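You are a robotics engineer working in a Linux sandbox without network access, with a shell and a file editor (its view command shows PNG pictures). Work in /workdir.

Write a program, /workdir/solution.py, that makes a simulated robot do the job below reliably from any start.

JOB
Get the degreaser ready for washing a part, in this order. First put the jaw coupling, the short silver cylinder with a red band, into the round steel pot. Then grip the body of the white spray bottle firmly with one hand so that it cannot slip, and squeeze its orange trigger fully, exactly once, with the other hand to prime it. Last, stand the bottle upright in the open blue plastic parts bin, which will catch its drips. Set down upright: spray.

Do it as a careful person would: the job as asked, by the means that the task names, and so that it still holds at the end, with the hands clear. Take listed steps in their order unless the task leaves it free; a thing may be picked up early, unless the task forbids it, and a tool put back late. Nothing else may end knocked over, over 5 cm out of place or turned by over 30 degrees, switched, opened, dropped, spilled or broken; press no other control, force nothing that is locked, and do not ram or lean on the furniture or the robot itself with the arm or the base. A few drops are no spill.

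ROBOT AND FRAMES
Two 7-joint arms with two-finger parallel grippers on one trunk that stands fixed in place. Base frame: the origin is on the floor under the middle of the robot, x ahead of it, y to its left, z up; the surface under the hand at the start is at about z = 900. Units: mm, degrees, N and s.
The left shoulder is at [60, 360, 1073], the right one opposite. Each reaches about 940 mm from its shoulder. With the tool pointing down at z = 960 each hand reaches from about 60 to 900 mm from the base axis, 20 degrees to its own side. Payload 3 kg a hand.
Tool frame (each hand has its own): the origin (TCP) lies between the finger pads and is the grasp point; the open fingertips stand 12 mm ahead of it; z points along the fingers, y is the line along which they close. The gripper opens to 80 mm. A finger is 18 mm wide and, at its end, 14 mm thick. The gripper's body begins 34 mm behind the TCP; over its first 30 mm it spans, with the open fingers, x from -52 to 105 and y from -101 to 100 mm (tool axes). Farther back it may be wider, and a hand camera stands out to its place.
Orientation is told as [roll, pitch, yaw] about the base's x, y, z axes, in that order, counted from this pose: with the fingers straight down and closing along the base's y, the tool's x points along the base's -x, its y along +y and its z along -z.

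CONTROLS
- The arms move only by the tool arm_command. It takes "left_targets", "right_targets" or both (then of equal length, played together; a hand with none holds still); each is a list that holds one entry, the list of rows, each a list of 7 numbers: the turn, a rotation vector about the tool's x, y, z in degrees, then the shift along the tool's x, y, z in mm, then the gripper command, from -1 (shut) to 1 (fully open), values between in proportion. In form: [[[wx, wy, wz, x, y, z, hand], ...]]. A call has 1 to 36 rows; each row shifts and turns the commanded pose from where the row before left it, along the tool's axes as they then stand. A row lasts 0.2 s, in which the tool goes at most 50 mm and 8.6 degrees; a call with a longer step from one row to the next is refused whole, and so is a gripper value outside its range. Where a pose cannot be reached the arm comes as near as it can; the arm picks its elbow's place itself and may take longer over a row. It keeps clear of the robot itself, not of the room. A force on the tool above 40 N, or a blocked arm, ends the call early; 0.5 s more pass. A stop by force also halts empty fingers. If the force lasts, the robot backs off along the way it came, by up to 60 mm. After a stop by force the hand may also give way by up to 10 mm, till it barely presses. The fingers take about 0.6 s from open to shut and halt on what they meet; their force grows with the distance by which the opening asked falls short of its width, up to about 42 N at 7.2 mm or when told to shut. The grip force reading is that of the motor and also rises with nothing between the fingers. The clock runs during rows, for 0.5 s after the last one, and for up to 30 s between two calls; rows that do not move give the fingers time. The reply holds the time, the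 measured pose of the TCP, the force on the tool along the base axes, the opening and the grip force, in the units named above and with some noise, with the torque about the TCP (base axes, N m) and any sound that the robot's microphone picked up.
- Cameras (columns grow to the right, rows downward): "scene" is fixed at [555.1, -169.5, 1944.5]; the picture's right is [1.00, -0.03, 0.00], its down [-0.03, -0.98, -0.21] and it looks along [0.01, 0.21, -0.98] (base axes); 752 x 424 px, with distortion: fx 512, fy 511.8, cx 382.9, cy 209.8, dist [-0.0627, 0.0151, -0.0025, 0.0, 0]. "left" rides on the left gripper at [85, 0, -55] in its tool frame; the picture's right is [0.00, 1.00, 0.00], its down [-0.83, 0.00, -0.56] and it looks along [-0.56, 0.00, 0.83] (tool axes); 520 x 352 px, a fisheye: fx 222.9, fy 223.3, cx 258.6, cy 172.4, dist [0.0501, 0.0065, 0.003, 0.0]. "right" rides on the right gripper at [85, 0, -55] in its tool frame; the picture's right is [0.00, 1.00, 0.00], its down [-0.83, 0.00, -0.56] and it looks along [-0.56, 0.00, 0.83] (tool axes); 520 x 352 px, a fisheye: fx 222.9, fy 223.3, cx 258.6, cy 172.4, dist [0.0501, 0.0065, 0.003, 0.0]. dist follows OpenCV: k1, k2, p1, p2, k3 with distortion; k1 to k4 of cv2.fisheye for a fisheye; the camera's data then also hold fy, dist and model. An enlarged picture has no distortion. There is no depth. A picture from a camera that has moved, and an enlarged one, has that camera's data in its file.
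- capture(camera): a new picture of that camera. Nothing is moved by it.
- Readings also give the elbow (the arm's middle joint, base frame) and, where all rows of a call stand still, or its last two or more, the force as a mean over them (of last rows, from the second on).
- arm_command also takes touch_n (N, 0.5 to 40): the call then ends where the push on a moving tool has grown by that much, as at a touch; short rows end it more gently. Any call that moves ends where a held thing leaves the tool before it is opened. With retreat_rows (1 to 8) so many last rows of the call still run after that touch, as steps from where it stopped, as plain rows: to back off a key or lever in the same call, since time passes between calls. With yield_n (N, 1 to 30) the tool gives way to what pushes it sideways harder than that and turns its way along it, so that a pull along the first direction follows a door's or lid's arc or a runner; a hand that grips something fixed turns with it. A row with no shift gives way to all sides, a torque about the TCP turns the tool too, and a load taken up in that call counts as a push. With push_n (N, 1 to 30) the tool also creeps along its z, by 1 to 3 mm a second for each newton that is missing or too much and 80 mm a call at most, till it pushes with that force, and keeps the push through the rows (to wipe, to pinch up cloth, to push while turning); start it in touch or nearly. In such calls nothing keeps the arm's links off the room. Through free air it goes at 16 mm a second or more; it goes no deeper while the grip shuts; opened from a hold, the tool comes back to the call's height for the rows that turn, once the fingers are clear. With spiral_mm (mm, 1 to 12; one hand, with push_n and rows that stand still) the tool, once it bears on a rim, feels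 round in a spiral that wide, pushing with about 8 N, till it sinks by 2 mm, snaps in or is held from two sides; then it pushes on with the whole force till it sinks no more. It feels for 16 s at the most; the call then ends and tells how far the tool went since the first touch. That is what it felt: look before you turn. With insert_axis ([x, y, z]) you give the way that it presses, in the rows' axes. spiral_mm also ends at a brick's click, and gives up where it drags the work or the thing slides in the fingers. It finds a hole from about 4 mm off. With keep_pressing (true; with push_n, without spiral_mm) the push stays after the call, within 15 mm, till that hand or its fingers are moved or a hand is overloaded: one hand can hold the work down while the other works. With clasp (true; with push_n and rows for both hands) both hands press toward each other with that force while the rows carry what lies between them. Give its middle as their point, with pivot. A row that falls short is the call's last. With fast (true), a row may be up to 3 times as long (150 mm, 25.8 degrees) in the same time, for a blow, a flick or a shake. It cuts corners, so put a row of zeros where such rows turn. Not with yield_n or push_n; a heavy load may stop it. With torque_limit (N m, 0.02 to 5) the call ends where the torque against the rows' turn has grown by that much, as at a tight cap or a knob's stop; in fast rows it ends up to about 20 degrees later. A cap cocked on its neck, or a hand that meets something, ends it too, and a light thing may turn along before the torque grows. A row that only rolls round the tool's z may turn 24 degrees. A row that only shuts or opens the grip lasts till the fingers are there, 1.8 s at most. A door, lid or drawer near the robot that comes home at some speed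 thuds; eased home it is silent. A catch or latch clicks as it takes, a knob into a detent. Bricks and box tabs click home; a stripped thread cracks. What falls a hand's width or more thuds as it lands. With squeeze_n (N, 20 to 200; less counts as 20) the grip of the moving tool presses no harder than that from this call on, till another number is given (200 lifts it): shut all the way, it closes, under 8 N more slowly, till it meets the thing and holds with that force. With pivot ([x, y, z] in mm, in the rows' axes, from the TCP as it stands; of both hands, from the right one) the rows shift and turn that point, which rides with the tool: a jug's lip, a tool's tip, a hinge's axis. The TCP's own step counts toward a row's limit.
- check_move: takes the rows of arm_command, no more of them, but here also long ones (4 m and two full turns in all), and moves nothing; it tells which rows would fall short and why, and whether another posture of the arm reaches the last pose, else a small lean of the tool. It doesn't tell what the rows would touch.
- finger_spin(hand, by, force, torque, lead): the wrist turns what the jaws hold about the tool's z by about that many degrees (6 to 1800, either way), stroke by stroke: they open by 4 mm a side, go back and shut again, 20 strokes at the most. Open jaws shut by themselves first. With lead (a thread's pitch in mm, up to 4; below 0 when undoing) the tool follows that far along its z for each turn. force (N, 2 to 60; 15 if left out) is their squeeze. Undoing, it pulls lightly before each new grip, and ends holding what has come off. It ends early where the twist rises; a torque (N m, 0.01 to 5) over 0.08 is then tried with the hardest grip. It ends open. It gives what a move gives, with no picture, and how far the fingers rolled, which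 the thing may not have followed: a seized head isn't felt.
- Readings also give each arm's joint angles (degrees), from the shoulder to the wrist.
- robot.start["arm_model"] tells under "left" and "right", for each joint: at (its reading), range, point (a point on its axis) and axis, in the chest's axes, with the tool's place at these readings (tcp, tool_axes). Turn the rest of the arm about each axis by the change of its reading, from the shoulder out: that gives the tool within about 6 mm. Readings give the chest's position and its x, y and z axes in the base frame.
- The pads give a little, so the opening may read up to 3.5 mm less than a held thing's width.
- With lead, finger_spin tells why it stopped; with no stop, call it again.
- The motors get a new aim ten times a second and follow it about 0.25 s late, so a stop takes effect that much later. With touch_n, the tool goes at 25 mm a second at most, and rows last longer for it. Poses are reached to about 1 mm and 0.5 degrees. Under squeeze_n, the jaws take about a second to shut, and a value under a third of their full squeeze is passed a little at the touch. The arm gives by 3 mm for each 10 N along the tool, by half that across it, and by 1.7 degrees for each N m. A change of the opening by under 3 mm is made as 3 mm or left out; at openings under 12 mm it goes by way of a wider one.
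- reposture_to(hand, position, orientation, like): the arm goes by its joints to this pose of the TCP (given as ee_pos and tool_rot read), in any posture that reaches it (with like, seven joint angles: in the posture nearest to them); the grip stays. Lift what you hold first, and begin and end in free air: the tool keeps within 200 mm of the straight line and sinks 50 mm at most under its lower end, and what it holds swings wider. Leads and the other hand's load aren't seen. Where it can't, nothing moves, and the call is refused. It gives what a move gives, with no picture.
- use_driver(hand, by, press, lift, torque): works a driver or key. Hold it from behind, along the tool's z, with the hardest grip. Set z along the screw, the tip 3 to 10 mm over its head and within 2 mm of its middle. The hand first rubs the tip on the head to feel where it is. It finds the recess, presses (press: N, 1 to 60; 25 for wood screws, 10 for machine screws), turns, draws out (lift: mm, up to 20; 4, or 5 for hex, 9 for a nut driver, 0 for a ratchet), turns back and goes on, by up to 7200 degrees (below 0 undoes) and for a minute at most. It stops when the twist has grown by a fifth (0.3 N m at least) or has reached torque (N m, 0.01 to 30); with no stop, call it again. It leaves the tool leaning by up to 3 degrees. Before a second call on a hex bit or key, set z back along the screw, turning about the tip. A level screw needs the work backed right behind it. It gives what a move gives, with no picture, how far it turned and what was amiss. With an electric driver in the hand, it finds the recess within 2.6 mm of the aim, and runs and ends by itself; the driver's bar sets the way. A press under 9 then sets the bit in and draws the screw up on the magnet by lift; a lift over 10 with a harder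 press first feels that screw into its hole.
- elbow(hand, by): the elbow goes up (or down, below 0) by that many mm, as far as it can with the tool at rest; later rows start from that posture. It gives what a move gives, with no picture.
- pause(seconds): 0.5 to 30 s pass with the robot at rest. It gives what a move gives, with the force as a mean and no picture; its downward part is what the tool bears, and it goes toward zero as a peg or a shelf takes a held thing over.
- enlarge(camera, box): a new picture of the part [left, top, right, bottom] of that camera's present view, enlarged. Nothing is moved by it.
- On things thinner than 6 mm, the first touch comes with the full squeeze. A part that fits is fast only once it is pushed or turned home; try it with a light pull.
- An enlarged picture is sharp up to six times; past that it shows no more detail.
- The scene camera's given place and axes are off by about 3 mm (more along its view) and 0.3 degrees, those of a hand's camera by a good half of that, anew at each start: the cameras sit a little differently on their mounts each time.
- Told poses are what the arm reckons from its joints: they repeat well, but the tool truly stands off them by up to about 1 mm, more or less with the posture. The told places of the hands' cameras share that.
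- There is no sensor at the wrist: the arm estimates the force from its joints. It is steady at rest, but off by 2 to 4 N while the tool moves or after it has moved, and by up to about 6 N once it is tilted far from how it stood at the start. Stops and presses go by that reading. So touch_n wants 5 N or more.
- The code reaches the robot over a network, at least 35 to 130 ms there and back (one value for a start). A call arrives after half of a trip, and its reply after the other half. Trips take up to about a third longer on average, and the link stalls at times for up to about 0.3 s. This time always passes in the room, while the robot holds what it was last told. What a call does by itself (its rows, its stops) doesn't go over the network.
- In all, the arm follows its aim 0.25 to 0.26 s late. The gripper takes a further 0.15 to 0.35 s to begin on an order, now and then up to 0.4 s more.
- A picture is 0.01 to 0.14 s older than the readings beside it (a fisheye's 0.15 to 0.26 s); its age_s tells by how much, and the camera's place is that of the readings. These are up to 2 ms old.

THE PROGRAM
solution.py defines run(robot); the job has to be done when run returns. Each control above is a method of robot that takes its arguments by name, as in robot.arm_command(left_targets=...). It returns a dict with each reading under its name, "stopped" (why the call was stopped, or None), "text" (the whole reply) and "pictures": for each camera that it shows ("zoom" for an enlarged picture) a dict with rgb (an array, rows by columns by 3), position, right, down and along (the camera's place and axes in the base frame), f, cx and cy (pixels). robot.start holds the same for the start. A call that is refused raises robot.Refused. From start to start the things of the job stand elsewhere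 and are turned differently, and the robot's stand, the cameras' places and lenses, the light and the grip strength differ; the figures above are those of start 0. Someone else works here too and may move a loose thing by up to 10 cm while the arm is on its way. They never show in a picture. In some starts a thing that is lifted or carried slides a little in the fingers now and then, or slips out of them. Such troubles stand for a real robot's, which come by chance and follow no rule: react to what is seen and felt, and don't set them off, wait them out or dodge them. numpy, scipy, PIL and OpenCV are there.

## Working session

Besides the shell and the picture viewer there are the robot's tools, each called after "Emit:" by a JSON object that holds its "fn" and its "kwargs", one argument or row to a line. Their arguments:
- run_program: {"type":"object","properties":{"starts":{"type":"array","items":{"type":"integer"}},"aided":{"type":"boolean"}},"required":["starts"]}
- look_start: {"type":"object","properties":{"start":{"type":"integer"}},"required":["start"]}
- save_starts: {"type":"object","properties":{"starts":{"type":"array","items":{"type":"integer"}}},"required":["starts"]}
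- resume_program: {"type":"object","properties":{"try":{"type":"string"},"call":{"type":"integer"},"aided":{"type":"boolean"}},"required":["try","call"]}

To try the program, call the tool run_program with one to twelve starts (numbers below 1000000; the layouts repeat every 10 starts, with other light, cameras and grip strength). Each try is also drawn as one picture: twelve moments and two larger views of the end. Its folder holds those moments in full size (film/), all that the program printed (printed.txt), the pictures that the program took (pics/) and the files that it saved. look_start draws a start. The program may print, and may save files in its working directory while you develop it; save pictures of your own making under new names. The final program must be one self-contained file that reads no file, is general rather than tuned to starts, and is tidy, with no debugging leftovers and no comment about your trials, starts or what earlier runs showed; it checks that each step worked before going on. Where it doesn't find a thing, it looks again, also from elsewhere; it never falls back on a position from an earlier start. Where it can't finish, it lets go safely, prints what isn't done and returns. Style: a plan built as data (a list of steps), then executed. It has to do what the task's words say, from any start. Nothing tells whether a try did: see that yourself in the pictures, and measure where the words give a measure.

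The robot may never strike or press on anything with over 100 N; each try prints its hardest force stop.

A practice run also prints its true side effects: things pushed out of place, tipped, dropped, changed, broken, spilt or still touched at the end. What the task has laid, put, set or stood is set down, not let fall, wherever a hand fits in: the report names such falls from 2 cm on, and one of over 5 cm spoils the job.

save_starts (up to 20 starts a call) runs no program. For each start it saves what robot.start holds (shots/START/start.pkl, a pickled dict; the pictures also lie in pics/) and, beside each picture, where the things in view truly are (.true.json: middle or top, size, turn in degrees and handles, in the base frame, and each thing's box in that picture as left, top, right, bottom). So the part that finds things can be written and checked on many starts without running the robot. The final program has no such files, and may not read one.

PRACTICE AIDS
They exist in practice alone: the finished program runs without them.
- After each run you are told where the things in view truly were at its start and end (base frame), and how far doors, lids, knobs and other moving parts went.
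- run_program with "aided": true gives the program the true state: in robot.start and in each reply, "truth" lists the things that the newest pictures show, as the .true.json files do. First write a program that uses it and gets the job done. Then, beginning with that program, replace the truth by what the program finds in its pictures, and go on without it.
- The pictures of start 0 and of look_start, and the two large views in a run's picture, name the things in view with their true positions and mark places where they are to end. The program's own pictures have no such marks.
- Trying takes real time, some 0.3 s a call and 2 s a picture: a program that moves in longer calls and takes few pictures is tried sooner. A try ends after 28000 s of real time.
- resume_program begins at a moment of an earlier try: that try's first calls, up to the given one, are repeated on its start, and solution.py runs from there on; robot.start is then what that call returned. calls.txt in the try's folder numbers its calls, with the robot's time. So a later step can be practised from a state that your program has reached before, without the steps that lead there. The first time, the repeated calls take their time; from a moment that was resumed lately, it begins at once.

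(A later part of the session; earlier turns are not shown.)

```bash
cd /workdir; for s in 13 6; do echo "== $s"; grep -E "CARRY|PRIME|STOP|heard|shut|feel|PRINT|False|inhand|changes" runs/011_start$s/log.txt | cut -c1-190; done
```

```text
== 13
[ 10     8] CARRY coupling right coupling turn 0 tilt 90 over 150 [756.0, -223.0, 900.0, 15.0] -> [570.0, 132.0, 906.0, 60.0] pot
[ 18    29] feel right left 0.9 z 954.7 w 80.1 [1.2, 0.7, 1.6]
[ 21    33]   inhand [-8.0, 0.0, -27.0, 0.0] z 954.9 w 37.8
[ 21    33] shut right 37.8 21.1
[ 31    54] feel right left 1.4 z 965.2 w 37.8 [-0.1, 0.3, -3.4]
[ 46    69] PRINT Done: put the jaw coupling into the pot
[ 46    69] CARRY bottle left head turn 180 tilt 54 over 150 [805.0, 100.0, 900.0, 172.0] -> [525.0, -15.0, 900.0, 100.0] None
[ 61   107] feel left left 0.9 z 1160.2 w 61.9 [-1.0, 1.7, 0.9]
[ 64   111]   inhand [4.0, -0.0, -125.0, 0.0] z 1160.3 w 24.1
[ 64   111] shut left 24.1 21.5
[ 69   124] feel left left 8.1 z 1160.5 w 24.1 [-1.9, -1.4, -5.1]
[ 83   136] CARRY bottle right head turn 0 tilt 42 over 150 [528.0, -13.0, 900.0, 100.0] -> [570.0, -105.0, 900.0, 80.0] None
[ 98   179] feel right left 0.6 z 1156.7 w 61.9 [0.2, -0.6, 2.0]
[101   183]   inhand [2.0, 0.0, -122.0, 0.0] z 1156.7 w 24.1
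[101   183] shut right 24.1 21.6
[103   186] STOP stopped in row 7 (right hand): the held thing left the tool; the commanded pose is now the measured one
[103   186]   inhand [11.0, 7.0, -155.0, 1.0] z 1190.2 w 0.0
[103   186] PRINT Setback: the right hand was stopped in row 7 (right hand): the held thing left the tool; the commanded pose is now the measured one
[109   192] changes True [('pot', 'err [0.2, 0.3, 0.0, 0.0] tilt 0'), ('bottle', 'err [2.4, -2.2, 0.0, 0.0] tilt 0'), ('bin', 'err [8.2, 0.2, 0.0, -8.8] tilt 0')]
[119   203] PRIME right body turn 0 tilt 30 over 150 | left trigger turn -90 tilt 15 over 150
[134   230] feel right left 0.8 z 1000.1 w 79.8 [1.1, -0.5, 2.7]
[137   233] shut right 54.9 21.1
[137   233] PRINT Setback: the bottle's body isn't held firmly
[143   239] changes False [('pot', 'err [1.2, 0.3, -0.0, 0.0] tilt 0'), ('bottle', 'err [1.0, 5.9, 0.0, -2.4] tilt 0'), ('bin', 'err [5.6, 2.4, -0.0, -0.0] tilt 0')]
[153   250] PRIME right body turn 0 tilt 30 over 150 | left trigger turn -90 tilt 15 over 150
[167   275] feel right left 0.6 z 999.6 w 79.8 [-0.6, -0.6, 2.7]
[170   279] shut right 54.6 21.4
[170   279] PRINT Setback: the bottle's body isn't held firmly
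[176   285] changes False [('pot', 'err [1.5, 0.3, 0.0, 0.0] tilt 0'), ('bottle', 'err [0.6, 0.5, 0.0, -0.7] tilt 0'), ('bin', 'err [4.5, 1.7, 0.0, -1.5] tilt 0')]
[186   296] PRIME right body turn 0 tilt 30 over 150 | left trigger turn -90 tilt 15 over 150
[200   321] feel right left 0.3 z 999.4 w 79.5 [0.4, 0.1, 4.4]
[203   324] shut right 54.3 21.1
[203   324] PRINT Setback: the bottle's body isn't held firmly
[209   330] changes False [('pot', 'err [1.2, 0.3, 0.0, 0.0] tilt 0'), ('bottle', 'err [-0.4, -0.2, 0.0, -1.9] tilt 0'), ('bin', 'err [5.5, 2.2, 0.0, -0.1] tilt 0')]
[219   341] PRIME right body turn 0 tilt 30 over 150 | left trigger turn -90 tilt 15 over 150
[233   367] feel right left 0.3 z 999.6 w 80.1 [1.2, -0.8, 2.9]
[236   370] shut right 55.4 20.7
[236   370] PRINT Setback: the bottle's body isn't held firmly
[242   376] changes False [('pot', 'err [0.4, 0.3, 0.0, 0.0] tilt 0'), ('bottle', 'err [2.0, 6.4, 0.0, -4.6] tilt 0'), ('bin', 'err [4.5, 1.9, 0.0, -1.2] tilt 0')]
[252   387] PRIME right body turn 0 tilt 30 over 150 | left trigger turn -90 tilt 15 over 150
[266   412] feel right left 1.2 z 1000.2 w 80.1 [0.8, -2.4, 4.1]
[269   416] shut right 54.6 21.0
[269   416] PRINT Setback: the bottle's body isn't held firmly
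[275   422] changes False [('pot', 'err [1.5, 0.6, 0.0, 0.0] tilt 0'), ('bottle', 'err [1.3, 4.4, -0.0, -2.8] tilt 0'), ('bin', 'err [4.7, 1.9, -0.0, -1.2] tilt 0')]
[275   422] PRINT Not done: hold the bottle and squeeze its trigger once
[275   422] PRINT Not done: stand the bottle in the bin
== 6
[ 10     9] CARRY coupling right coupling turn 0 tilt 90 over 0 [770.0, -246.0, 900.0, 0.0] -> [521.0, -22.0, 906.0, 30.0] pot
[ 16    25] track right coupling False [771.0, -247.0, 900.0, 0.0] err [35.4, 47.0, -0.0, 0.0] tilt 0 tcp z 999.1
[ 16    25] PRINT Setback: the coupling is no longer where it was
[ 21    28] changes True [('coupling', 'err [-0.9, 0.8, -0.0, 0.0] tilt 0'), ('pot', 'err [-2.2, 0.3, 0.0, 0.0] tilt 0'), ('bottle', 'err [0.4, 1.6, 0.0, -0.1] tilt 0'), ('bin', 'err [-1.8, 
[ 30    38] CARRY coupling right coupling turn 0 tilt 90 over 150 [733.0, -293.0, 900.0, -30.0] -> [521.0, -22.0, 906.0, 0.0] pot
[ 38    60] feel right left 0.6 z 953.5 w 80.0 [-1.5, -1.2, -0.1]
[ 41    64]   inhand [0.0, 1.0, -26.0, 0.0] z 953.7 w 52.6
[ 41    64] shut right 52.6 37.1
[ 44    71] shut right 37.9 37.1
[ 45    74] STOP stopped in row 12 (right hand): the held thing left the tool; the commanded pose is now the measured one
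[ 45    74] heard: thud
[ 45    74]   inhand [-3.0, 10.0, -133.0, 0.0] z 1061.0 w 0.0
[ 45    74] PRINT Setback: the right hand was stopped in row 12 (right hand): the held thing left the tool; the commanded pose is now the measured one
[ 51    80] changes False [('coupling', 'err [-8.7, -6.0, -0.0, 0.0] tilt 0'), ('pot', 'err [-1.6, 0.3, -0.0, 0.0] tilt 0'), ('bottle', 'err [0.8, 1.3, 0.0, -0.0] tilt 0'), ('bin', 'err [-1.
[ 60    90] CARRY coupling right coupling turn 0 tilt 75 over 150 [740.0, -285.0, 900.0, -45.0] -> [521.0, -21.0, 906.0, -15.0] pot
[ 69   114] feel right left 0.9 z 954.8 w 80.0 [0.8, 0.2, 0.5]
[ 72   118]   inhand [3.0, 1.0, -27.0, 0.0] z 954.9 w 50.9
[ 72   118] shut right 50.9 37.2
[ 75   125]   inhand [6.0, 0.0, -27.0, 0.0] z 954.7 w 53.1
[ 75   125] shut right 53.1 37.0
[ 76   127] STOP stopped in row 7 (right hand): the held thing left the tool; the commanded pose is now the measured one
[ 76   127]   inhand [-5.0, 6.0, -76.0, 0.0] z 1003.5 w 28.6
[ 76   127] PRINT Setback: the right hand was stopped in row 7 (right hand): the held thing left the tool; the commanded pose is now the measured one
[ 77   133]   inhand [-5.0, 6.0, -42.0, 0.0] z 970.4 w 0.0
[ 77   133] feel right left 266.9 z 970.4 w 0.0 [0.4, 0.2, 1.3]
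[ 83   139] changes False [('coupling', 'err [-6.2, -6.9, 0.0, 0.0] tilt 0'), ('pot', 'err [-2.3, 0.8, 0.0, 0.0] tilt 0'), ('bottle', 'err [0.1, 0.6, 0.0, 0.1] tilt 0'), ('bin', 'err [-1.5, 
[ 92   149] CARRY coupling right coupling turn 0 tilt 90 over 150 [746.0, -279.0, 900.0, -30.0] -> [520.0, -21.0, 906.0, 15.0] pot
[101   174] feel right left 0.9 z 953.6 w 80.0 [0.4, -0.7, 1.4]
[104   178]   inhand [0.0, -0.0, -26.0, 0.0] z 953.7 w 52.9
[104   178] shut right 52.9 37.3
[107   185]   inhand [3.0, -1.0, -26.0, 0.0] z 953.9 w 37.9
[107   185] shut right 37.9 36.0
[116   207] feel right left 0.6 z 965.8 w 37.9 [-0.9, 0.7, -4.3]
[131   221] PRINT Done: put the jaw coupling into the pot
[131   221] PRIME right body turn 0 tilt 30 over 150 | left trigger turn -90 tilt 15 over 150
[146   248] feel right left 0.5 z 999.6 w 80.0 [1.9, 2.6, -0.5]
[149   252] shut right 54.0 36.8
[163   273] feel left left 0.8 z 1106.9 w 80.0 [1.4, -2.6, -3.0]
[168   279] heard: click
[168   279] shut left 51.0 36.8
[185   305] PRINT Done: hold the bottle and squeeze its trigger once
[185   305] CARRY bottle left neck turn -70 tilt 18 over 150 [719.0, 124.0, 900.0, 3.0] -> [501.0, 312.0, 904.0, 318.0] bin
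[200   332] feel left left 0.3 z 1084.0 w 58.0 [0.3, -3.4, -1.8]
[205   339]   inhand [-0.0, 3.0, -57.0, 1.0] z 1091.6 w 30.0
[205   339] shut left 30.0 37.0
[206   342]   inhand [1.0, 3.0, -64.0, 4.0] z 1209.9 w 29.4
[213   349] changes False [('bin', 'err [-1.5, -0.5, 0.0, -0.1] tilt 0')]
[215   359] feel left left 17.7 z 1104.6 w 29.2 [0.9, -3.3, -7.4]
[228   378] PRINT Done: stand the bottle in the bin
```

```bash
cd /workdir; for s in 0 4 5; do echo "== $s"; grep -E "CARRY|PRIME|STOP|heard|PRINT|False|survey bottle" runs/011_start$s/log.txt | cut -c1-170; done; for s in 0 1 2 3 4 5 7 8 9 16; do echo "== $s"; grep -E "CARRY|inhand" runs/011_start$s/log.txt | cut -c12-70; done
```

```text
== 0
[ 10    10] survey bottle [755.0, 114.0, 900.0, -179.0] err [0.3, -2.5, 0.0, -0.4] tilt 0
[ 10    10] CARRY coupling right coupling turn 0 tilt 90 over 0 [772.0, -231.0, 900.0, 15.0] -> [574.0, 47.0, 906.0, 45.0] pot
[ 46    68] survey bottle [754.0, 113.0, 900.0, -210.0] err [-1.1, -3.5, 0.0, -30.9] tilt 0
[ 46    68] PRINT Done: put the jaw coupling into the pot
[ 46    68] CARRY bottle left head turn 180 tilt 54 over 150 [754.0, 113.0, 900.0, -210.0] -> [615.0, -105.0, 900.0, 100.0] None
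[ 51    92] track left bottle False [754.0, 113.0, 900.0, -210.0] err [-1.1, -3.5, 0.0, -30.9] tilt 0 tcp z 1249.4
[ 51    92] PRINT Setback: the bottle is no longer where it was
[ 55    93] changes False [('pot', 'err [-0.1, -1.4, 0.0, 0.0] tilt 0'), ('bottle', 'err [-1.1, -3.5, 0.0, -30.9] tilt 0'), ('bin', 'err [3.4, -2.0, -0.0, -1.5] tilt 0')]
[ 64   104] survey bottle [754.0, 113.0, 900.0, -210.0] err [-1.0, -3.4, 0.0, -31.2] tilt 0
[ 64   104] CARRY bottle left head turn 180 tilt 54 over 150 [754.0, 113.0, 900.0, -210.0] -> [615.0, -105.0, 900.0, 100.0] None
[100   173] survey bottle [615.0, -111.0, 900.0, 100.0] err [-0.3, -1.9, 0.0, -0.3] tilt 0
[100   173] CARRY bottle right head turn 0 tilt 42 over 150 [615.0, -111.0, 900.0, 100.0] -> [795.0, -15.0, 900.0, 40.0] None
[137   240] survey bottle [796.0, -19.0, 900.0, 39.0] err [2.3, -2.5, 0.0, -0.7] tilt 0
[137   240] PRIME right body turn 0 tilt 30 over 150 | left trigger turn -90 tilt 15 over 150
[175   296] heard: click
[191   321] survey bottle [797.0, -17.0, 900.0, 40.0] err [1.3, -0.4, 0.0, -0.2] tilt 0
[191   321] PRINT Done: hold the bottle and squeeze its trigger once
[191   321] CARRY bottle left neck turn -81 tilt 20 over 0 [797.0, -17.0, 900.0, 40.0] -> [638.0, 255.0, 904.0, 363.0] bin
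[229   373] survey bottle [800.0, -21.0, 900.0, 40.0] err [2.0, -3.1, -0.0, -0.5] tilt 0
[229   373] CARRY bottle right head turn 0 tilt 42 over 150 [800.0, -21.0, 900.0, 40.0] -> [642.0, 256.0, 904.0, 30.0] bin
[255   413] changes False [('bin', 'err [7.4, -0.2, -0.0, -177.7] tilt 0')]
[270   442] survey bottle [647.0, 260.0, 900.0, 30.0] err [5.5, 4.6, -4.0, 0.4] tilt 0
[270   442] PRINT Done: stand the bottle in the bin
== 4
[ 10     8] survey bottle [796.0, -148.0, 900.0, 105.0] err [3.7, -3.0, 0.0, 0.4] tilt 0
[ 10     8] CARRY coupling right coupling turn 0 tilt 90 over 150 [714.0, -268.0, 900.0, 15.0] -> [632.0, -41.0, 906.0, 30.0] pot
[ 49    75] survey bottle [799.0, -149.0, 900.0, 105.0] err [6.6, -4.4, 0.0, -0.3] tilt 0
[ 49    75] PRINT Done: put the jaw coupling into the pot
[ 49    75] CARRY bottle right neck turn -48 tilt 9 over 150 [799.0, -149.0, 900.0, 105.0] -> [570.0, -195.0, 900.0, 120.0] None
[ 87   146] survey bottle [572.0, -195.0, 900.0, 119.0] err [0.8, -0.3, 0.0, 0.3] tilt 0
[ 87   146] CARRY bottle right neck turn -48 tilt 9 over 150 [572.0, -195.0, 900.0, 119.0] -> [480.0, -60.0, 900.0, 140.0] None
[124   219] survey bottle [482.0, -63.0, 900.0, 140.0] err [0.6, -1.6, 0.0, -0.0] tilt 0
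[124   219] CARRY bottle right neck turn -48 tilt 9 over 150 [482.0, -63.0, 900.0, 140.0] -> [525.0, -150.0, 900.0, 120.0] None
[163   292] survey bottle [527.0, -151.0, 900.0, 121.0] err [1.4, -0.5, -0.0, -0.5] tilt 0
[163   292] CARRY bottle right neck turn -48 tilt 9 over 150 [527.0, -151.0, 900.0, 121.0] -> [480.0, -60.0, 900.0, 140.0] None
[202   365] survey bottle [482.0, -64.0, 900.0, 139.0] err [1.2, -1.0, 0.0, -0.6] tilt 0
[202   365] PRIME right body turn 0 tilt 30 over 0 | left trigger turn 90 tilt 15 over 0
[239   423] heard: click
[257   452] survey bottle [478.0, -64.0, 900.0, 139.0] err [1.2, -1.4, 0.0, 0.8] tilt 0
[257   452] PRINT Done: hold the bottle and squeeze its trigger once
[257   452] CARRY bottle left head turn 180 tilt 54 over 150 [478.0, -64.0, 900.0, 139.0] -> [850.0, 166.0, 904.0, 165.0] bin
[281   493] changes False [('bin', 'err [0.8, -1.0, 0.0, -2.0] tilt 0')]
[294   516] survey bottle [854.0, 173.0, 900.0, 165.0] err [5.0, 7.3, -4.0, -0.4] tilt 0
[294   516] PRINT Done: stand the bottle in the bin
== 5
[ 10     8] survey bottle [751.0, -114.0, 900.0, 1.0] err [-4.2, 5.2, -0.0, -0.5] tilt 0
[ 10     8] CARRY coupling right coupling turn 0 tilt 90 over 150 [631.0, -123.0, 900.0, 45.0] -> [639.0, 32.0, 906.0, 60.0] pot
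[ 20    32] track right coupling False [634.0, -124.0, 900.0, 0.0] err [0.8, -1.4, -0.0, 0.0] tilt 0 tcp z 953.4
[ 20    32] PRINT Setback: the coupling has shifted
[ 25    36] changes False [('coupling', 'err [0.8, -1.4, -0.0, 0.0] tilt 0'), ('pot', 'err [-2.7, 0.9, 0.0, 0.0] tilt 0'), ('bottle', 'err [-4.2, 5.2, -0.0, -0.5] tilt 0'
[ 34    46] survey bottle [751.0, -114.0, 900.0, 2.0] err [-3.9, 5.1, -0.0, -0.5] tilt 0
[ 34    46] CARRY coupling right coupling turn 0 tilt 75 over 150 [631.0, -123.0, 900.0, 45.0] -> [639.0, 32.0, 906.0, 75.0] pot
[ 74   115] survey bottle [751.0, -114.0, 900.0, 2.0] err [-3.7, 4.7, -0.0, -0.3] tilt 0
[ 74   115] PRINT Done: put the jaw coupling into the pot
[ 74   115] PRIME left body turn 0 tilt 30 over 0 | right trigger turn 90 tilt 15 over 150
[110   169] heard: click
[127   196] survey bottle [753.0, -113.0, 900.0, 1.0] err [-5.5, 6.4, 0.0, -0.9] tilt 0
[127   196] PRINT Done: hold the bottle and squeeze its trigger once
[127   196] CARRY bottle left head turn 0 tilt 42 over 150 [753.0, -113.0, 900.0, 1.0] -> [813.0, 241.0, 904.0, 329.0] bin
[163   248] survey bottle [754.0, -114.0, 900.0, 2.0] err [-5.1, 5.1, -0.0, -0.4] tilt 0
[163   248] CARRY bottle left head turn 0 tilt 42 over 150 [754.0, -114.0, 900.0, 2.0] -> [813.0, 243.0, 904.0, 329.0] bin
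[199   302] survey bottle [756.0, -112.0, 900.0, 2.0] err [-5.4, 5.7, 0.0, -0.8] tilt 0
[199   302] CARRY bottle left head turn 0 tilt 42 over 150 [756.0, -112.0, 900.0, 2.0] -> [814.0, 243.0, 904.0, 329.0] bin
[235   357] survey bottle [755.0, -112.0, 900.0, 3.0] err [-5.3, 6.0, 0.0, 0.1] tilt 0
[235   357] CARRY bottle left head turn 0 tilt 42 over 0 [755.0, -112.0, 900.0, 3.0] -> [814.0, 243.0, 904.0, 329.0] bin
[269   406] survey bottle [756.0, -109.0, 900.0, 2.0] err [-4.3, 5.0, 0.0, -1.3] tilt 0
[269   406] CARRY bottle right neck turn 58 tilt 13 over 150 [756.0, -109.0, 900.0, 2.0] -> [570.0, -150.0, 900.0, 60.0] None
[308   478] survey bottle [567.0, -146.0, 900.0, 61.0] err [-0.2, 3.0, 0.0, 0.6] tilt 0
[308   478] CARRY bottle left neck turn -70 tilt 18 over 150 [567.0, -146.0, 900.0, 61.0] -> [813.0, 244.0, 904.0, 91.0] bin
[335   524] changes False [('bin', 'err [0.6, 3.9, -0.0, 4.5] tilt 0')]
[351   548] survey bottle [812.0, 249.0, 900.0, 93.0] err [2.1, 6.3, -4.0, 1.4] tilt 0
[351   548] PRINT Done: stand the bottle in the bin
== 0
 CARRY coupling right coupling turn 0 tilt 90 over 0 [772.0
   inhand [-2.0, 0.0, -26.0, 0.0] z 954.2 w 38.0
 CARRY bottle left head turn 180 tilt 54 over 150 [754.0, 1
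 CARRY bottle left head turn 180 tilt 54 over 150 [754.0, 1
   inhand [7.0, 0.0, -126.0, 0.0] z 1160.7 w 23.9
 CARRY bottle right head turn 0 tilt 42 over 150 [615.0, -1
   inhand [3.0, 0.0, -122.0, 0.0] z 1156.7 w 23.9
 CARRY bottle left neck turn -81 tilt 20 over 0 [797.0, -17
   inhand [6.0, 3.0, -56.0, 0.0] z 1091.1 w 30.4
 CARRY bottle right head turn 0 tilt 42 over 150 [800.0, -2
   inhand [5.0, 1.0, -122.0, 0.0] z 1157.3 w 23.9
== 1
 CARRY coupling right coupling turn 0 tilt 90 over 150 [687
   inhand [0.0, 0.0, -26.0, 0.0] z 953.8 w 37.7
 CARRY bottle right neck turn 70 tilt 18 over 150 [797.0, -
   inhand [3.0, -2.0, -55.0, 0.0] z 1090.2 w 30.3
== 2
 CARRY coupling left coupling turn 0 tilt 75 over 0 [701.0,
   inhand [0.0, -0.0, -27.0, 0.0] z 954.9 w 52.0
 CARRY bottle right head turn 0 tilt 42 over 0 [813.0, -145
   inhand [3.0, -1.0, -122.0, 0.0] z 1156.8 w 24.0
 CARRY bottle left neck turn -81 tilt 20 over 150 [526.0, -
   inhand [2.0, 3.0, -56.0, 0.0] z 1091.1 w 30.2
== 3
 CARRY coupling right coupling turn 0 tilt 90 over 150 [755
   inhand [-1.0, -0.0, -26.0, 0.0] z 954.0 w 38.0
 CARRY bottle left head turn 180 tilt 54 over 150 [802.0, 9
   inhand [3.0, 0.0, -126.0, 0.0] z 1161.1 w 23.9
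 CARRY bottle left neck turn -81 tilt 20 over 150 [524.0, -
   inhand [-1.0, 3.0, -56.0, 0.0] z 1090.5 w 30.2
== 4
 CARRY coupling right coupling turn 0 tilt 90 over 150 [714
   inhand [0.0, 1.0, -26.0, 0.0] z 954.1 w 53.3
 CARRY bottle right neck turn -48 tilt 9 over 150 [799.0, -
   inhand [4.0, 2.0, -56.0, 0.0] z 1090.6 w 30.1
 CARRY bottle right neck turn -48 tilt 9 over 150 [572.0, -
 CARRY bottle right neck turn -48 tilt 9 over 150 [482.0, -
 CARRY bottle right neck turn -48 tilt 9 over 150 [527.0, -
 CARRY bottle left head turn 180 tilt 54 over 150 [478.0, -
   inhand [4.0, 0.0, -126.0, 0.0] z 1160.5 w 23.9
== 5
 CARRY coupling right coupling turn 0 tilt 90 over 150 [631
 CARRY coupling right coupling turn 0 tilt 75 over 150 [631
   inhand [2.0, 0.0, -27.0, 0.0] z 955.2 w 52.2
 CARRY bottle left head turn 0 tilt 42 over 150 [753.0, -11
   inhand [2.0, -0.0, -122.0, 0.0] z 1156.6 w 24.0
 CARRY bottle left head turn 0 tilt 42 over 150 [754.0, -11
 CARRY bottle left head turn 0 tilt 42 over 150 [756.0, -11
 CARRY bottle left head turn 0 tilt 42 over 0 [755.0, -112.
 CARRY bottle right neck turn 58 tilt 13 over 150 [756.0, -
   inhand [6.0, -1.0, -56.0, 0.0] z 1090.8 w 30.3
 CARRY bottle left neck turn -70 tilt 18 over 150 [567.0, -
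   inhand [1.0, 3.0, -56.0, 0.0] z 1091.1 w 30.0
== 7
 CARRY bottle left neck turn 48 tilt 9 over 150 [573.0, -20
   inhand [3.0, -1.0, -56.0, 0.0] z 1090.9 w 29.9
 CARRY coupling right coupling turn 0 tilt 90 over 150 [751
   inhand [-3.0, -0.0, -27.0, 0.0] z 954.6 w 53.4
   inhand [-2.0, -0.0, -31.0, 0.0] z 1064.7 w 37.8
 CARRY bottle left neck turn -81 tilt 20 over 150 [525.0, 1
   inhand [1.0, 1.0, -56.0, 1.0] z 1091.1 w 30.2
== 8
 CARRY coupling left coupling turn 0 tilt 75 over 150 [646.
   inhand [2.0, -0.0, -27.0, 0.0] z 954.9 w 38.0
 CARRY bottle left neck turn -81 tilt 20 over 150 [751.0, 9
   inhand [7.0, 3.0, -56.0, 0.0] z 1090.8 w 30.4
== 9
 CARRY coupling right coupling turn 0 tilt 75 over 150 [770
 CARRY coupling right coupling turn 0 tilt 90 over 150 [679
   inhand [-1.0, 0.0, -26.0, 0.0] z 954.1 w 38.0
 CARRY bottle left neck turn -81 tilt 20 over 150 [705.0, -
   inhand [3.0, 2.0, -56.0, 0.0] z 1091.1 w 30.2
== 16
 CARRY coupling right coupling turn 0 tilt 90 over 0 [773.0
   inhand [11.0, 0.0, -27.0, 0.0] z 954.6 w 37.8
   inhand [10.0, 0.0, -31.0, 4.0] z 1065.3 w 37.8
 CARRY bottle left neck turn -70 tilt 18 over 0 [719.0, 120
   inhand [7.0, 2.0, -56.0, 0.0] z 1091.3 w 30.4
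```

```bash
cd /workdir && wc -l src/*.py && cat src/00_head.py src/10_vision.py
```

```text
   74 src/00_head.py
  374 src/10_vision.py
  237 src/20_arm.py
  111 src/30_hand.py
  204 src/40_planner.py
  284 src/50_job.py
   98 src/60_plan.py
 1382 total
"""Get the degreaser ready for washing a part.

The jaw coupling goes into the steel pot; one hand grips the spray bottle's body while the other
squeezes its trigger once; then the bottle is stood in the blue bin.

Units are mm, degrees and N, in the robot's base frame.
A hand pose is (x, y, z, heading, tilt): the fingers point along `heading`, `tilt` below level,
close along a level line, and the hand's camera hangs on the lower side.
A thing's place is (x, y, z of its foot, yaw); the bottle's yaw is the way its nozzle points.
"""
from collections import Counter, namedtuple

import cv2
import numpy as np
from scipy.spatial.distance import cdist
from scipy.spatial.transform import Rotation

# --------------------------------------------------------------------------------------------
# The bench and the things on it
# --------------------------------------------------------------------------------------------

TABLE_Z = 900.0
BENCH_X, BENCH_Y = (300.0, 1060.0), (-720.0, 560.0)  # the part of the bench that is searched

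COUPLING_RADIUS, COUPLING_HEIGHT = 26.0, 56.0
POT_RADIUS, POT_HEIGHT = 48.5, 80.0
BIN_HALF_LENGTH, BIN_HALF_WIDTH, BIN_HEIGHT = 100.0, 70.0, 90.0
POT_FLOOR, BIN_FLOOR = 6.0, 4.0  # above the bench


def unit(angle):
    """Level unit vectors at the given angles."""
    a = np.radians(angle)
    return np.stack([np.cos(a), np.sin(a), np.zeros_like(a)], -1)


def wrap(angle):
    return (angle + 180.0) % 360.0 - 180.0


def apart(a, b):
    """Level distance between places."""
    return np.linalg.norm(np.asarray(a)[..., :2] - np.asarray(b)[..., :2], axis=-1)


def placed(points, place):
    """Points given in a thing's own frame, in the base frame."""
    return points @ np.array([unit(place[3]), unit(place[3] + 90.0), [0, 0, 1]]) + place[:3]


def tool_axes(heading, tilt):
    """The tool's x, y and z axes as matrix columns."""
    t = np.radians(tilt)[..., None]
    ahead, up = unit(heading), np.array([0.0, 0.0, 1.0])
    return np.stack([-ahead * np.sin(t) - up * np.cos(t), unit(heading + 90.0),
                     ahead * np.cos(t) - up * np.sin(t)], -1)


def poses(xyz, heading, tilt):
    """Hand poses from positions and angles that broadcast against each other."""
    xyz = np.asarray(xyz, float)
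    return np.stack(np.broadcast_arrays(xyz[..., 0], xyz[..., 1], xyz[..., 2], heading, tilt), -1)


def raised(pose, by):
    return pose + np.multiply.outer(by, [0.0, 0.0, 1.0, 0.0, 0.0])


def backed(pose, by):
    """The pose drawn back along its fingers, or straight up where these point steeply down."""
    tilt = np.where(pose[..., 4] > 60.0, 90.0, pose[..., 4])
    return poses(pose[..., :3] - by * tool_axes(pose[..., 3], tilt)[..., 2], pose[..., 3], pose[..., 4])


# --------------------------------------------------------------------------------------------
# Seeing
# --------------------------------------------------------------------------------------------

FAINT, SURE = 0.28, 0.5  # scores of a match that is worth following, and of one that counts as found
MOVED_AT_MOST = 130.0  # how far round its last place a thing is looked for first


def ramp(value, zero, one):
    return np.clip((value - zero) / (one - zero), 0.0, 1.0)


def plane_grid(x_range, y_range, z, step):
    """Points of a level plane, as an array of rows (y) by columns (x) by 3."""
    x, y = np.meshgrid(np.arange(*x_range, step), np.arange(*y_range, step))
    return np.stack([x, y, np.full_like(x, z, dtype=float)], -1)


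class View:
    """A picture with its camera. Colours are judged against the colour of the bench's wood."""

    def __init__(self, picture, wood=None):
        self.picture = picture
        self.position = np.asarray(picture["position"], float)
        self.axes = np.array([picture["right"], picture["down"], picture["along"]], float)
        self.rgb = picture["rgb"].astype(np.float32) + 4.0
        self.wood = self._wood_colour() if wood is None else wood

    def _wood_colour(self):
        rgb = self.colours(plane_grid(BENCH_X, BENCH_Y, TABLE_Z, 10.0)).reshape(-1, 3)
        red, green, blue = rgb.T
        woody = ((red > 1.05 * green) & (red < 1.5 * green) & (green > 1.12 * blue)
                 & (green < 1.7 * blue) & (red > 45))
        return np.median(rgb[woody], 0) if woody.sum() > 50 else np.array([140.0, 114.0, 85.0])

    def project(self, points):
        """Pixel columns and rows of points; what lies behind the camera lands outside."""
        pic = self.picture
        x, y, z = np.moveaxis((points - self.position) @ self.axes.T, -1, 0)
        k = pic.get("dist")
        if pic.get("model") == "fisheye":
            r = np.hypot(x, y) + 1e-9
            t = np.arctan2(r, z)
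            bent = t * np.polyval([k[3], k[2], k[1], k[0], 1.0], t * t) / r
            u, v, seen = x * bent, y * bent, t < 1.1
        else:
            u, v = x / np.maximum(z, 1.0), y / np.maximum(z, 1.0)
            r2 = u * u + v * v
            seen = (z > 1.0) & (r2 < 4.0)
            if k is not None:
                gain = np.polyval([k[4], k[1], k[0], 1.0], r2)
                u, v = (u * gain + 2 * k[2] * u * v + k[3] * (r2 + 2 * u * u),
                        v * gain + 2 * k[3] * u * v + k[2] * (r2 + 2 * v * v))
        pixels = np.stack([pic["cx"] + pic["f"] * u, pic["cy"] + pic.get("fy", pic["f"]) * v], -1)
        return np.where(seen[..., None], pixels, -100.0)

    def shows(self, points):
        """Which of the points fall inside the picture."""
        pixels = self.project(points)
        return ((pixels >= 0) & (pixels < self.rgb.shape[1::-1])).all(-1)

    def colours(self, grid):
        """The picture's colour at each point of a grid; zero where it isn't in the picture."""
        pixels = self.project(grid).astype(np.float32)
        return cv2.remap(self.rgb, pixels, None, cv2.INTER_LINEAR, borderValue=0)

    def tones(self, grid):
        """How much each point of a grid looks like each colour (0 to 1), and its log brightness."""
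        rgb = self.colours(grid)
        seen = (rgb.min(-1) > 3.0).astype(np.float32)
        red, green, blue = np.moveaxis(np.log(np.maximum(rgb, 1.0) / self.wood), -1, 0)
        warmth = red - blue
        redness = red - green - 0.7 * (green - blue)
        plain = seen * ramp(abs(redness), 0.3, 0.15)
        grey = plain * ramp(warmth, -0.14, -0.36) * ramp(warmth, -1.1, -0.85)
        tones = {
            "seen": seen,
            "light": green * seen,
            "wood": seen * ramp(abs(warmth), 0.28, 0.16) * ramp(abs(redness), 0.14, 0.08)
                    * ramp(green, -1.3, -1.0),
            "grey": grey,
            "white": grey * ramp(green, -0.6, -0.2),
            "orange": seen * ramp(warmth, 0.15, 0.5) * ramp(redness, 0.9, 0.6)
                      * ramp(redness, -0.35, -0.2),
            "red": seen * ramp(redness, 0.35, 0.7) * ramp(warmth, -0.1, 0.2),
            "blue": seen * ramp(green - blue, -0.76, -0.92) * ramp(warmth, -1.0, -1.3),
        }
        tones["label"] = np.minimum(tones["grey"] + tones["orange"] + tones["red"], 1.0)
        return {name: tone.astype(np.float32) for name, tone in tones.items()}


def ring_mean(image, step, inner, outer):
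    """The mean of a level map over a ring round each of its cells."""
    reach = int(outer / step) + 1
    r = np.hypot(*np.mgrid[-reach:reach + 1, -reach:reach + 1]) * step
    kernel = ramp(r, outer + step / 2, outer - step / 2)
    if inner > 0:
        kernel *= ramp(r, inner - step / 2, inner + step / 2)
    return cv2.filter2D(image, -1, kernel / kernel.sum(), borderType=cv2.BORDER_CONSTANT)


def peaks(score, grid, count, spacing):
    """The best few points of a score map, each with its score."""
    score, found = score.copy(), []
    for _ in range(count):
        best = np.unravel_index(np.argmax(score), score.shape)
        found.append((float(score[best]), grid[best]))
        score[apart(grid, grid[best]) < spacing] = -1.0
    return found


def search_grid(near, radius, z, step):
    """A level grid round a place, or over the whole bench."""
    if near is None:
        return plane_grid(BENCH_X, BENCH_Y, z, step)
    return plane_grid((near[0] - radius, near[0] + radius), (near[1] - radius, near[1] + radius),
                      z, step)


class RoundThing:
    """A thing that is found by the rings that its round top shows."""

    def __init__(self, radius, height, likeness):
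        self.radius, self.height, self.likeness = radius, height, likeness
        self.outline = np.array([[*(radius * unit(a))[:2], z]
                                 for a in range(0, 360, 30) for z in (0, height)])

    def find(self, view, near=None, radius=0.0, step=2.0):
        """The best match in the view as (score, place)."""
        foot = TABLE_Z if near is None else near[2]
        grid = search_grid(near, radius + 1.4 * self.radius, foot + self.height, step)
        tones = view.tones(grid)
        score = self.likeness(lambda tone, inner, outer: ring_mean(tones[tone], step, inner, outer))
        if near is not None:
            score[apart(grid, near) > radius] = 0.0
        best, point = peaks(score, grid, 1, step)[0]
        return best, np.array([point[0], point[1], foot, 0.0])

    def confirm(self, view, place):
        """The best match near a place, as (score, place)."""
        return self.find(view, place, 22.0, 1.5)

    def measure(self, view, place):
        """The best match close to a place, finely, as (score, place)."""
        return self.find(view, place, 14.0, 0.5)


def coupling_likeness(ring):
    """A bright disc with a dark bore, and the red band beside or under it."""
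    bore = np.tanh(ring("light", 8.5, 12) - ring("light", 3, 7.5))
    edge = np.maximum(ring("light", 21, 24.5) - ring("light", 25.5, 29), 0.0)
    return ring("white", 10, 23) * np.maximum(bore, 0.0) ** 0.5 * (0.5 + 0.5 * np.tanh(3 * edge))


def pot_likeness(ring):
    """A grey disc with a thin bright rim."""
    edge = np.maximum(ring("grey", 43, 48) - ring("grey", 49.5, 55), 0.0)
    rim = ring("light", 46.2, 48.2) - (ring("light", 42.5, 45.2) + ring("light", 49.2, 52)) / 2
    return ring("grey", 0, 43) ** 2 * edge ** 0.5 * (0.3 + 0.7 * np.tanh(5 * np.maximum(rim, 0.0)))


def climb(merit, place, steps, halvings):
    """Move a place uphill in ever smaller steps; a step of 0 holds that number."""
    moves = [move for move in np.diag(np.array(steps, float)) if move.any()]
    moves += [a + sign * b for i, a in enumerate(moves) for b in moves[:i] for sign in (1, -1)]
    place, best = np.array(place, float), merit(place)
    for level in range(halvings):
        for _ in range(8):
            before = best
            for move in moves:
                for trial in (place + move / 2 ** level, place - move / 2 ** level):
                    value = merit(trial)
                    if value > best:
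                        place, best = trial, value
            if best == before:
                break
    place[3] = wrap(place[3])
    return place


class SolidThing:
    """A thing that is found by laying the outlines of its convex parts over the picture."""

    def __init__(self, parts, hint, judged_by):
        self.parts = [(tone, np.array(points, float)) for tone, points in parts]
        self.outline = np.vstack([points for _, points in self.parts])
        self.splits = np.cumsum([len(points) for _, points in self.parts])[:-1]
        self.tones = sorted({tone for tone, _ in parts})
        self.hint, self.judged_by = hint, judged_by

    def find(self, view, near=None, radius=0.0):
        """The best match in the view, turned any way, as (score, place)."""
        foot = TABLE_Z if near is None else near[2]
        grid = search_grid(near, radius + 70.0, foot, 4.0)
        hint = self.hint(lambda tone, z, inner, outer:
                         ring_mean(view.tones(grid + [0, 0, z])[tone], 4.0, inner, outer))
        if near is not None:
            hint[apart(grid, near) > radius] = 0.0
        matches = [(0.0, np.array([0.0, 0.0, foot, 0.0]))]
        for score, point in peaks(hint, grid, 3, 70.0):
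            if score > 0.05:
                overlay = Overlay(self, view, np.append(point, 0.0), 100)
                turned = sorted((np.append(point, yaw) for yaw in range(-180, 180, 15)),
                                key=overlay.gain, reverse=True)
                place = max((climb(overlay.gain, start, (12, 12, 0, 10), 2) for start in turned[:5]),
                            key=overlay.gain)
                matches.append(self.confirm(view, place, turns=(0, 180)))
        return max(matches, key=lambda match: match[0])

    def confirm(self, view, place, turns=(0,)):
        """The best match of the colours near a place, as (score, place)."""
        overlay = Overlay(self, view, place, 300)
        place = max((climb(overlay.gain, place + [0, 0, 0, turn], (6, 6, 0, 6), 4) for turn in turns),
                    key=overlay.gain)
        return overlay.agreement(place), place

    def measure(self, view, place):
        """The best match of the edges near a place, as (score, place)."""
        overlay = Overlay(self, view, place, 400)
        for blur in (3.0, 1.2):
            overlay.find_edges(blur)
            place = climb(overlay.edge_fit, place, (blur, blur, 0, blur), 3)
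        return overlay.edge_fit(place), place


class Overlay:
    """A distortion-free cut of a view round a thing, on which the thing's model is drawn."""

    WEIGHTS = {"orange": 3.0, "white": 1.0, "label": 0.5, "blue": 1.0}

    def __init__(self, thing, view, place, size):
        self.thing, self.eye, self.size = thing, view.position, size
        outline = placed(thing.outline, place)
        shown = view.shows(outline)
        rays = (outline[shown] if shown.sum() > 3 else outline) - self.eye
        rays /= np.linalg.norm(rays, axis=1, keepdims=True)
        along = rays.max(0) + rays.min(0)
        along /= np.linalg.norm(along)
        right = view.axes[0] - along * (view.axes[0] @ along)
        right /= np.linalg.norm(right)
        self.axes = np.array([right, np.cross(along, right), along])
        local = rays @ self.axes.T
        self.f = size / 2 / min(1.3 * abs(local[:, :2] / local[:, 2:]).max(), 1.5)
        cut = self.eye + plane_grid((-size / 2, size / 2), (-size / 2, size / 2), self.f, 1.0) @ self.axes
        self.rgb, tones = view.colours(cut), view.tones(cut)
        self.seen = tones["seen"]
        self.maps = {tone: cv2.GaussianBlur(tones[tone], (0, 0), 1.1) for tone in thing.tones}
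        against = tones["wood"] + 0.4 * (1 - tones["wood"]) if "blue" in thing.tones else 1.0
        self.gains = {tone: self.WEIGHTS[tone] * (share - against * (1 - share)) * self.seen
                      for tone, share in self.maps.items()}
        self.slopes = None

    def masks(self, place):
        """Where each of the thing's colours shows if it stands at the place."""
        thing = self.thing
        local = (placed(thing.outline, place) - self.eye) @ self.axes.T
        pixels = 16 * (self.f * local[:, :2] / np.maximum(local[:, 2:], 1.0) + self.size / 2)
        pixels = np.split(pixels.round().astype(np.int32), thing.splits)
        eye = (self.eye - place[:3]) @ np.array([unit(place[3]), unit(place[3] + 90), [0, 0, 1]]).T
        depth = [np.linalg.norm(eye - np.clip(eye, p.min(0), p.max(0))) for _, p in thing.parts]
        drawn = np.zeros((self.size, self.size), np.uint8)
        for i in np.argsort(depth)[::-1]:
            number = 1 + thing.tones.index(thing.parts[i][0])
            cv2.fillConvexPoly(drawn, cv2.convexHull(pixels[i]), number, shift=4)
        return {tone: (drawn == 1 + i).view(np.uint8) for i, tone in enumerate(thing.tones)}

    def gain(self, place):
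        return sum(cv2.mean(self.gains[tone], mask)[0] * cv2.countNonZero(mask)
                   for tone, mask in self.masks(place).items())

    def agreement(self, place):
        """The share of the telling parts that shows their colour; 0 if most are out of view."""
        masks = self.masks(place)
        shares = []
        for tone in self.thing.judged_by:
            seen = cv2.mean(self.seen, masks[tone])[0]
            shares.append(cv2.mean(self.maps[tone], masks[tone])[0] / seen if seen > 0.5 else 0.0)
        return min(shares)

    def find_edges(self, blur):
        smooth = cv2.GaussianBlur(np.log(self.rgb + 15.0), (0, 0), blur)
        inside = cv2.erode(self.seen, np.ones((int(5 * blur),) * 2), borderValue=0)
        self.slopes = np.stack(np.gradient(smooth, axis=(1, 0)), -1) * blur, inside

    def edge_fit(self, place):
        """How much of the model's outline runs along edges of the picture (0 to 1)."""
        masks = self.masks(place)
        shapes = [sum(masks.values())] + ([masks["orange"]] if "orange" in masks else [])
        lines = [line[:, 0] for shape in shapes
                 for line in cv2.findContours(shape, cv2.RETR_LIST, cv2.CHAIN_APPROX_NONE)[0]]
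        if not lines:
            return 0.0
        columns, rows = np.vstack(lines).T
        normals = np.vstack([np.roll(line, 3, 0) - np.roll(line, -3, 0) for line in lines])
        normals = normals[:, ::-1] * [1, -1] / (np.linalg.norm(normals, axis=1)[:, None] + 1e-6)
        slopes, inside = (image[rows, columns] for image in self.slopes)
        across = np.linalg.norm(np.einsum("pcd,pd->pc", slopes, normals), axis=1)
        along = np.linalg.norm(np.einsum("pcd,pd->pc", slopes, normals[:, ::-1] * [1, -1]), axis=1)
        strength = np.maximum(across - along, 0.0)
        return float((inside * strength / (strength + 0.12)).sum() / (inside.sum() + 50.0))


def lofted(*sections):
    """Points on level sections (z, half length, half width, squareness)."""
    c, s = unit(np.arange(0.0, 360.0, 15.0))[:, :2].T
    return np.vstack([np.column_stack([a * np.sign(c) * abs(c) ** (2 / n),
                                       b * np.sign(s) * abs(s) ** (2 / n), np.full(len(c), z)])
                      for z, a, b, n in sections])


def slab(half_width, *profile):
    """Points of a side profile (u, z) drawn out to both sides."""
    return [(u, v, z) for u, z in profile for v in (-half_width, half_width)]


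BOTTLE_PARTS = [
    ("label", lofted((0, 48, 26, 2.8), (6, 52, 29, 2.8), (95, 52, 29, 2.8))),
    ("white", lofted((95, 52, 29, 2.8), (108, 50, 27.5, 2.7), (120, 45, 24.5, 2.6),
                     (132, 39, 21.3, 2.5))),
    ("white", lofted((132, 39, 21.3, 2.5), (160, 25, 19.5, 2.2), (181, 14.5, 14.3, 2))),
    ("white", lofted((181, 14, 14, 2), (209, 14, 14, 2))),
    ("orange", lofted((209, 16.5, 16.5, 2), (227, 16.5, 16.5, 2))),
    ("orange", lofted((227, 11, 11, 2), (239, 11, 11, 2))),
    ("white", slab(11.5, (-35, 239), (10, 239), (41, 246), (43.5, 249), (43.5, 268), (41, 270),
                   (-19, 267), (-27, 264), (-33, 256))),
    ("white", slab(11.5, (-35, 246), (-39.5, 231), (-33, 225.5), (-17, 238))),
    ("orange", slab(8, (44, 251.5), (57.5, 251.5), (57.5, 267), (44, 267))),
    ("orange", slab(6.5, (31, 244), (40, 246), (47, 221), (39, 221))),
    ("orange", slab(6.5, (39, 221), (47, 221), (44.5, 201), (38.5, 201))),
]
BIN_PARTS = [("blue", slab(BIN_HALF_WIDTH, (-BIN_HALF_LENGTH, 0), (-BIN_HALF_LENGTH, BIN_HEIGHT),
                           (60, BIN_HEIGHT), (BIN_HALF_LENGTH, 42), (BIN_HALF_LENGTH, 0)))]


def bottle_hint(ring):
    """White at the head and the shoulder, with orange near the collar."""
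    return (ring("white", 262, 0, 10) * ring("white", 130, 0, 18)
            * ramp(ring("orange", 235, 0, 60), 0.0, 0.04) * (1.1 - ring("white", 262, 35, 60)))


def bin_hint(ring):
    return ring("blue", 45, 0, 100)


THINGS = {
    "coupling": RoundThing(COUPLING_RADIUS, COUPLING_HEIGHT, coupling_likeness),
    "pot": RoundThing(POT_RADIUS, POT_HEIGHT, pot_likeness),
    "bottle": SolidThing(BOTTLE_PARTS, bottle_hint, ("orange", "white")),
    "bin": SolidThing(BIN_PARTS, bin_hint, ("blue",)),
}


def identify(name, views, near=None):
    """The place of a thing on which the views agree best, with each view's match; or None."""
    thing, best, most = THINGS[name], None, SURE
    for finder in views:
        score, guess = thing.find(finder, near, MOVED_AT_MOST)
        if score > FAINT:
            matches = [(view, *thing.confirm(view, guess)) for view in views]
            matches = [match for match in matches if match[1] > FAINT and apart(match[2], guess) < 30]
            support = sum(score for _, score, _ in matches)
            if support > most:
                best, most = matches, support
    return best


def mean_place(matches):
    """The mean of the places that the views gave, the sure and the near ones counting most."""
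    places = np.array([place for _, _, place in matches])
    places[:, 3] = places[0, 3] + wrap(places[:, 3] - places[0, 3])
    weights = [(score / np.linalg.norm(view.position - place[:3])) ** 2 for view, score, place in matches]
    return np.average(places, 0, weights)
```

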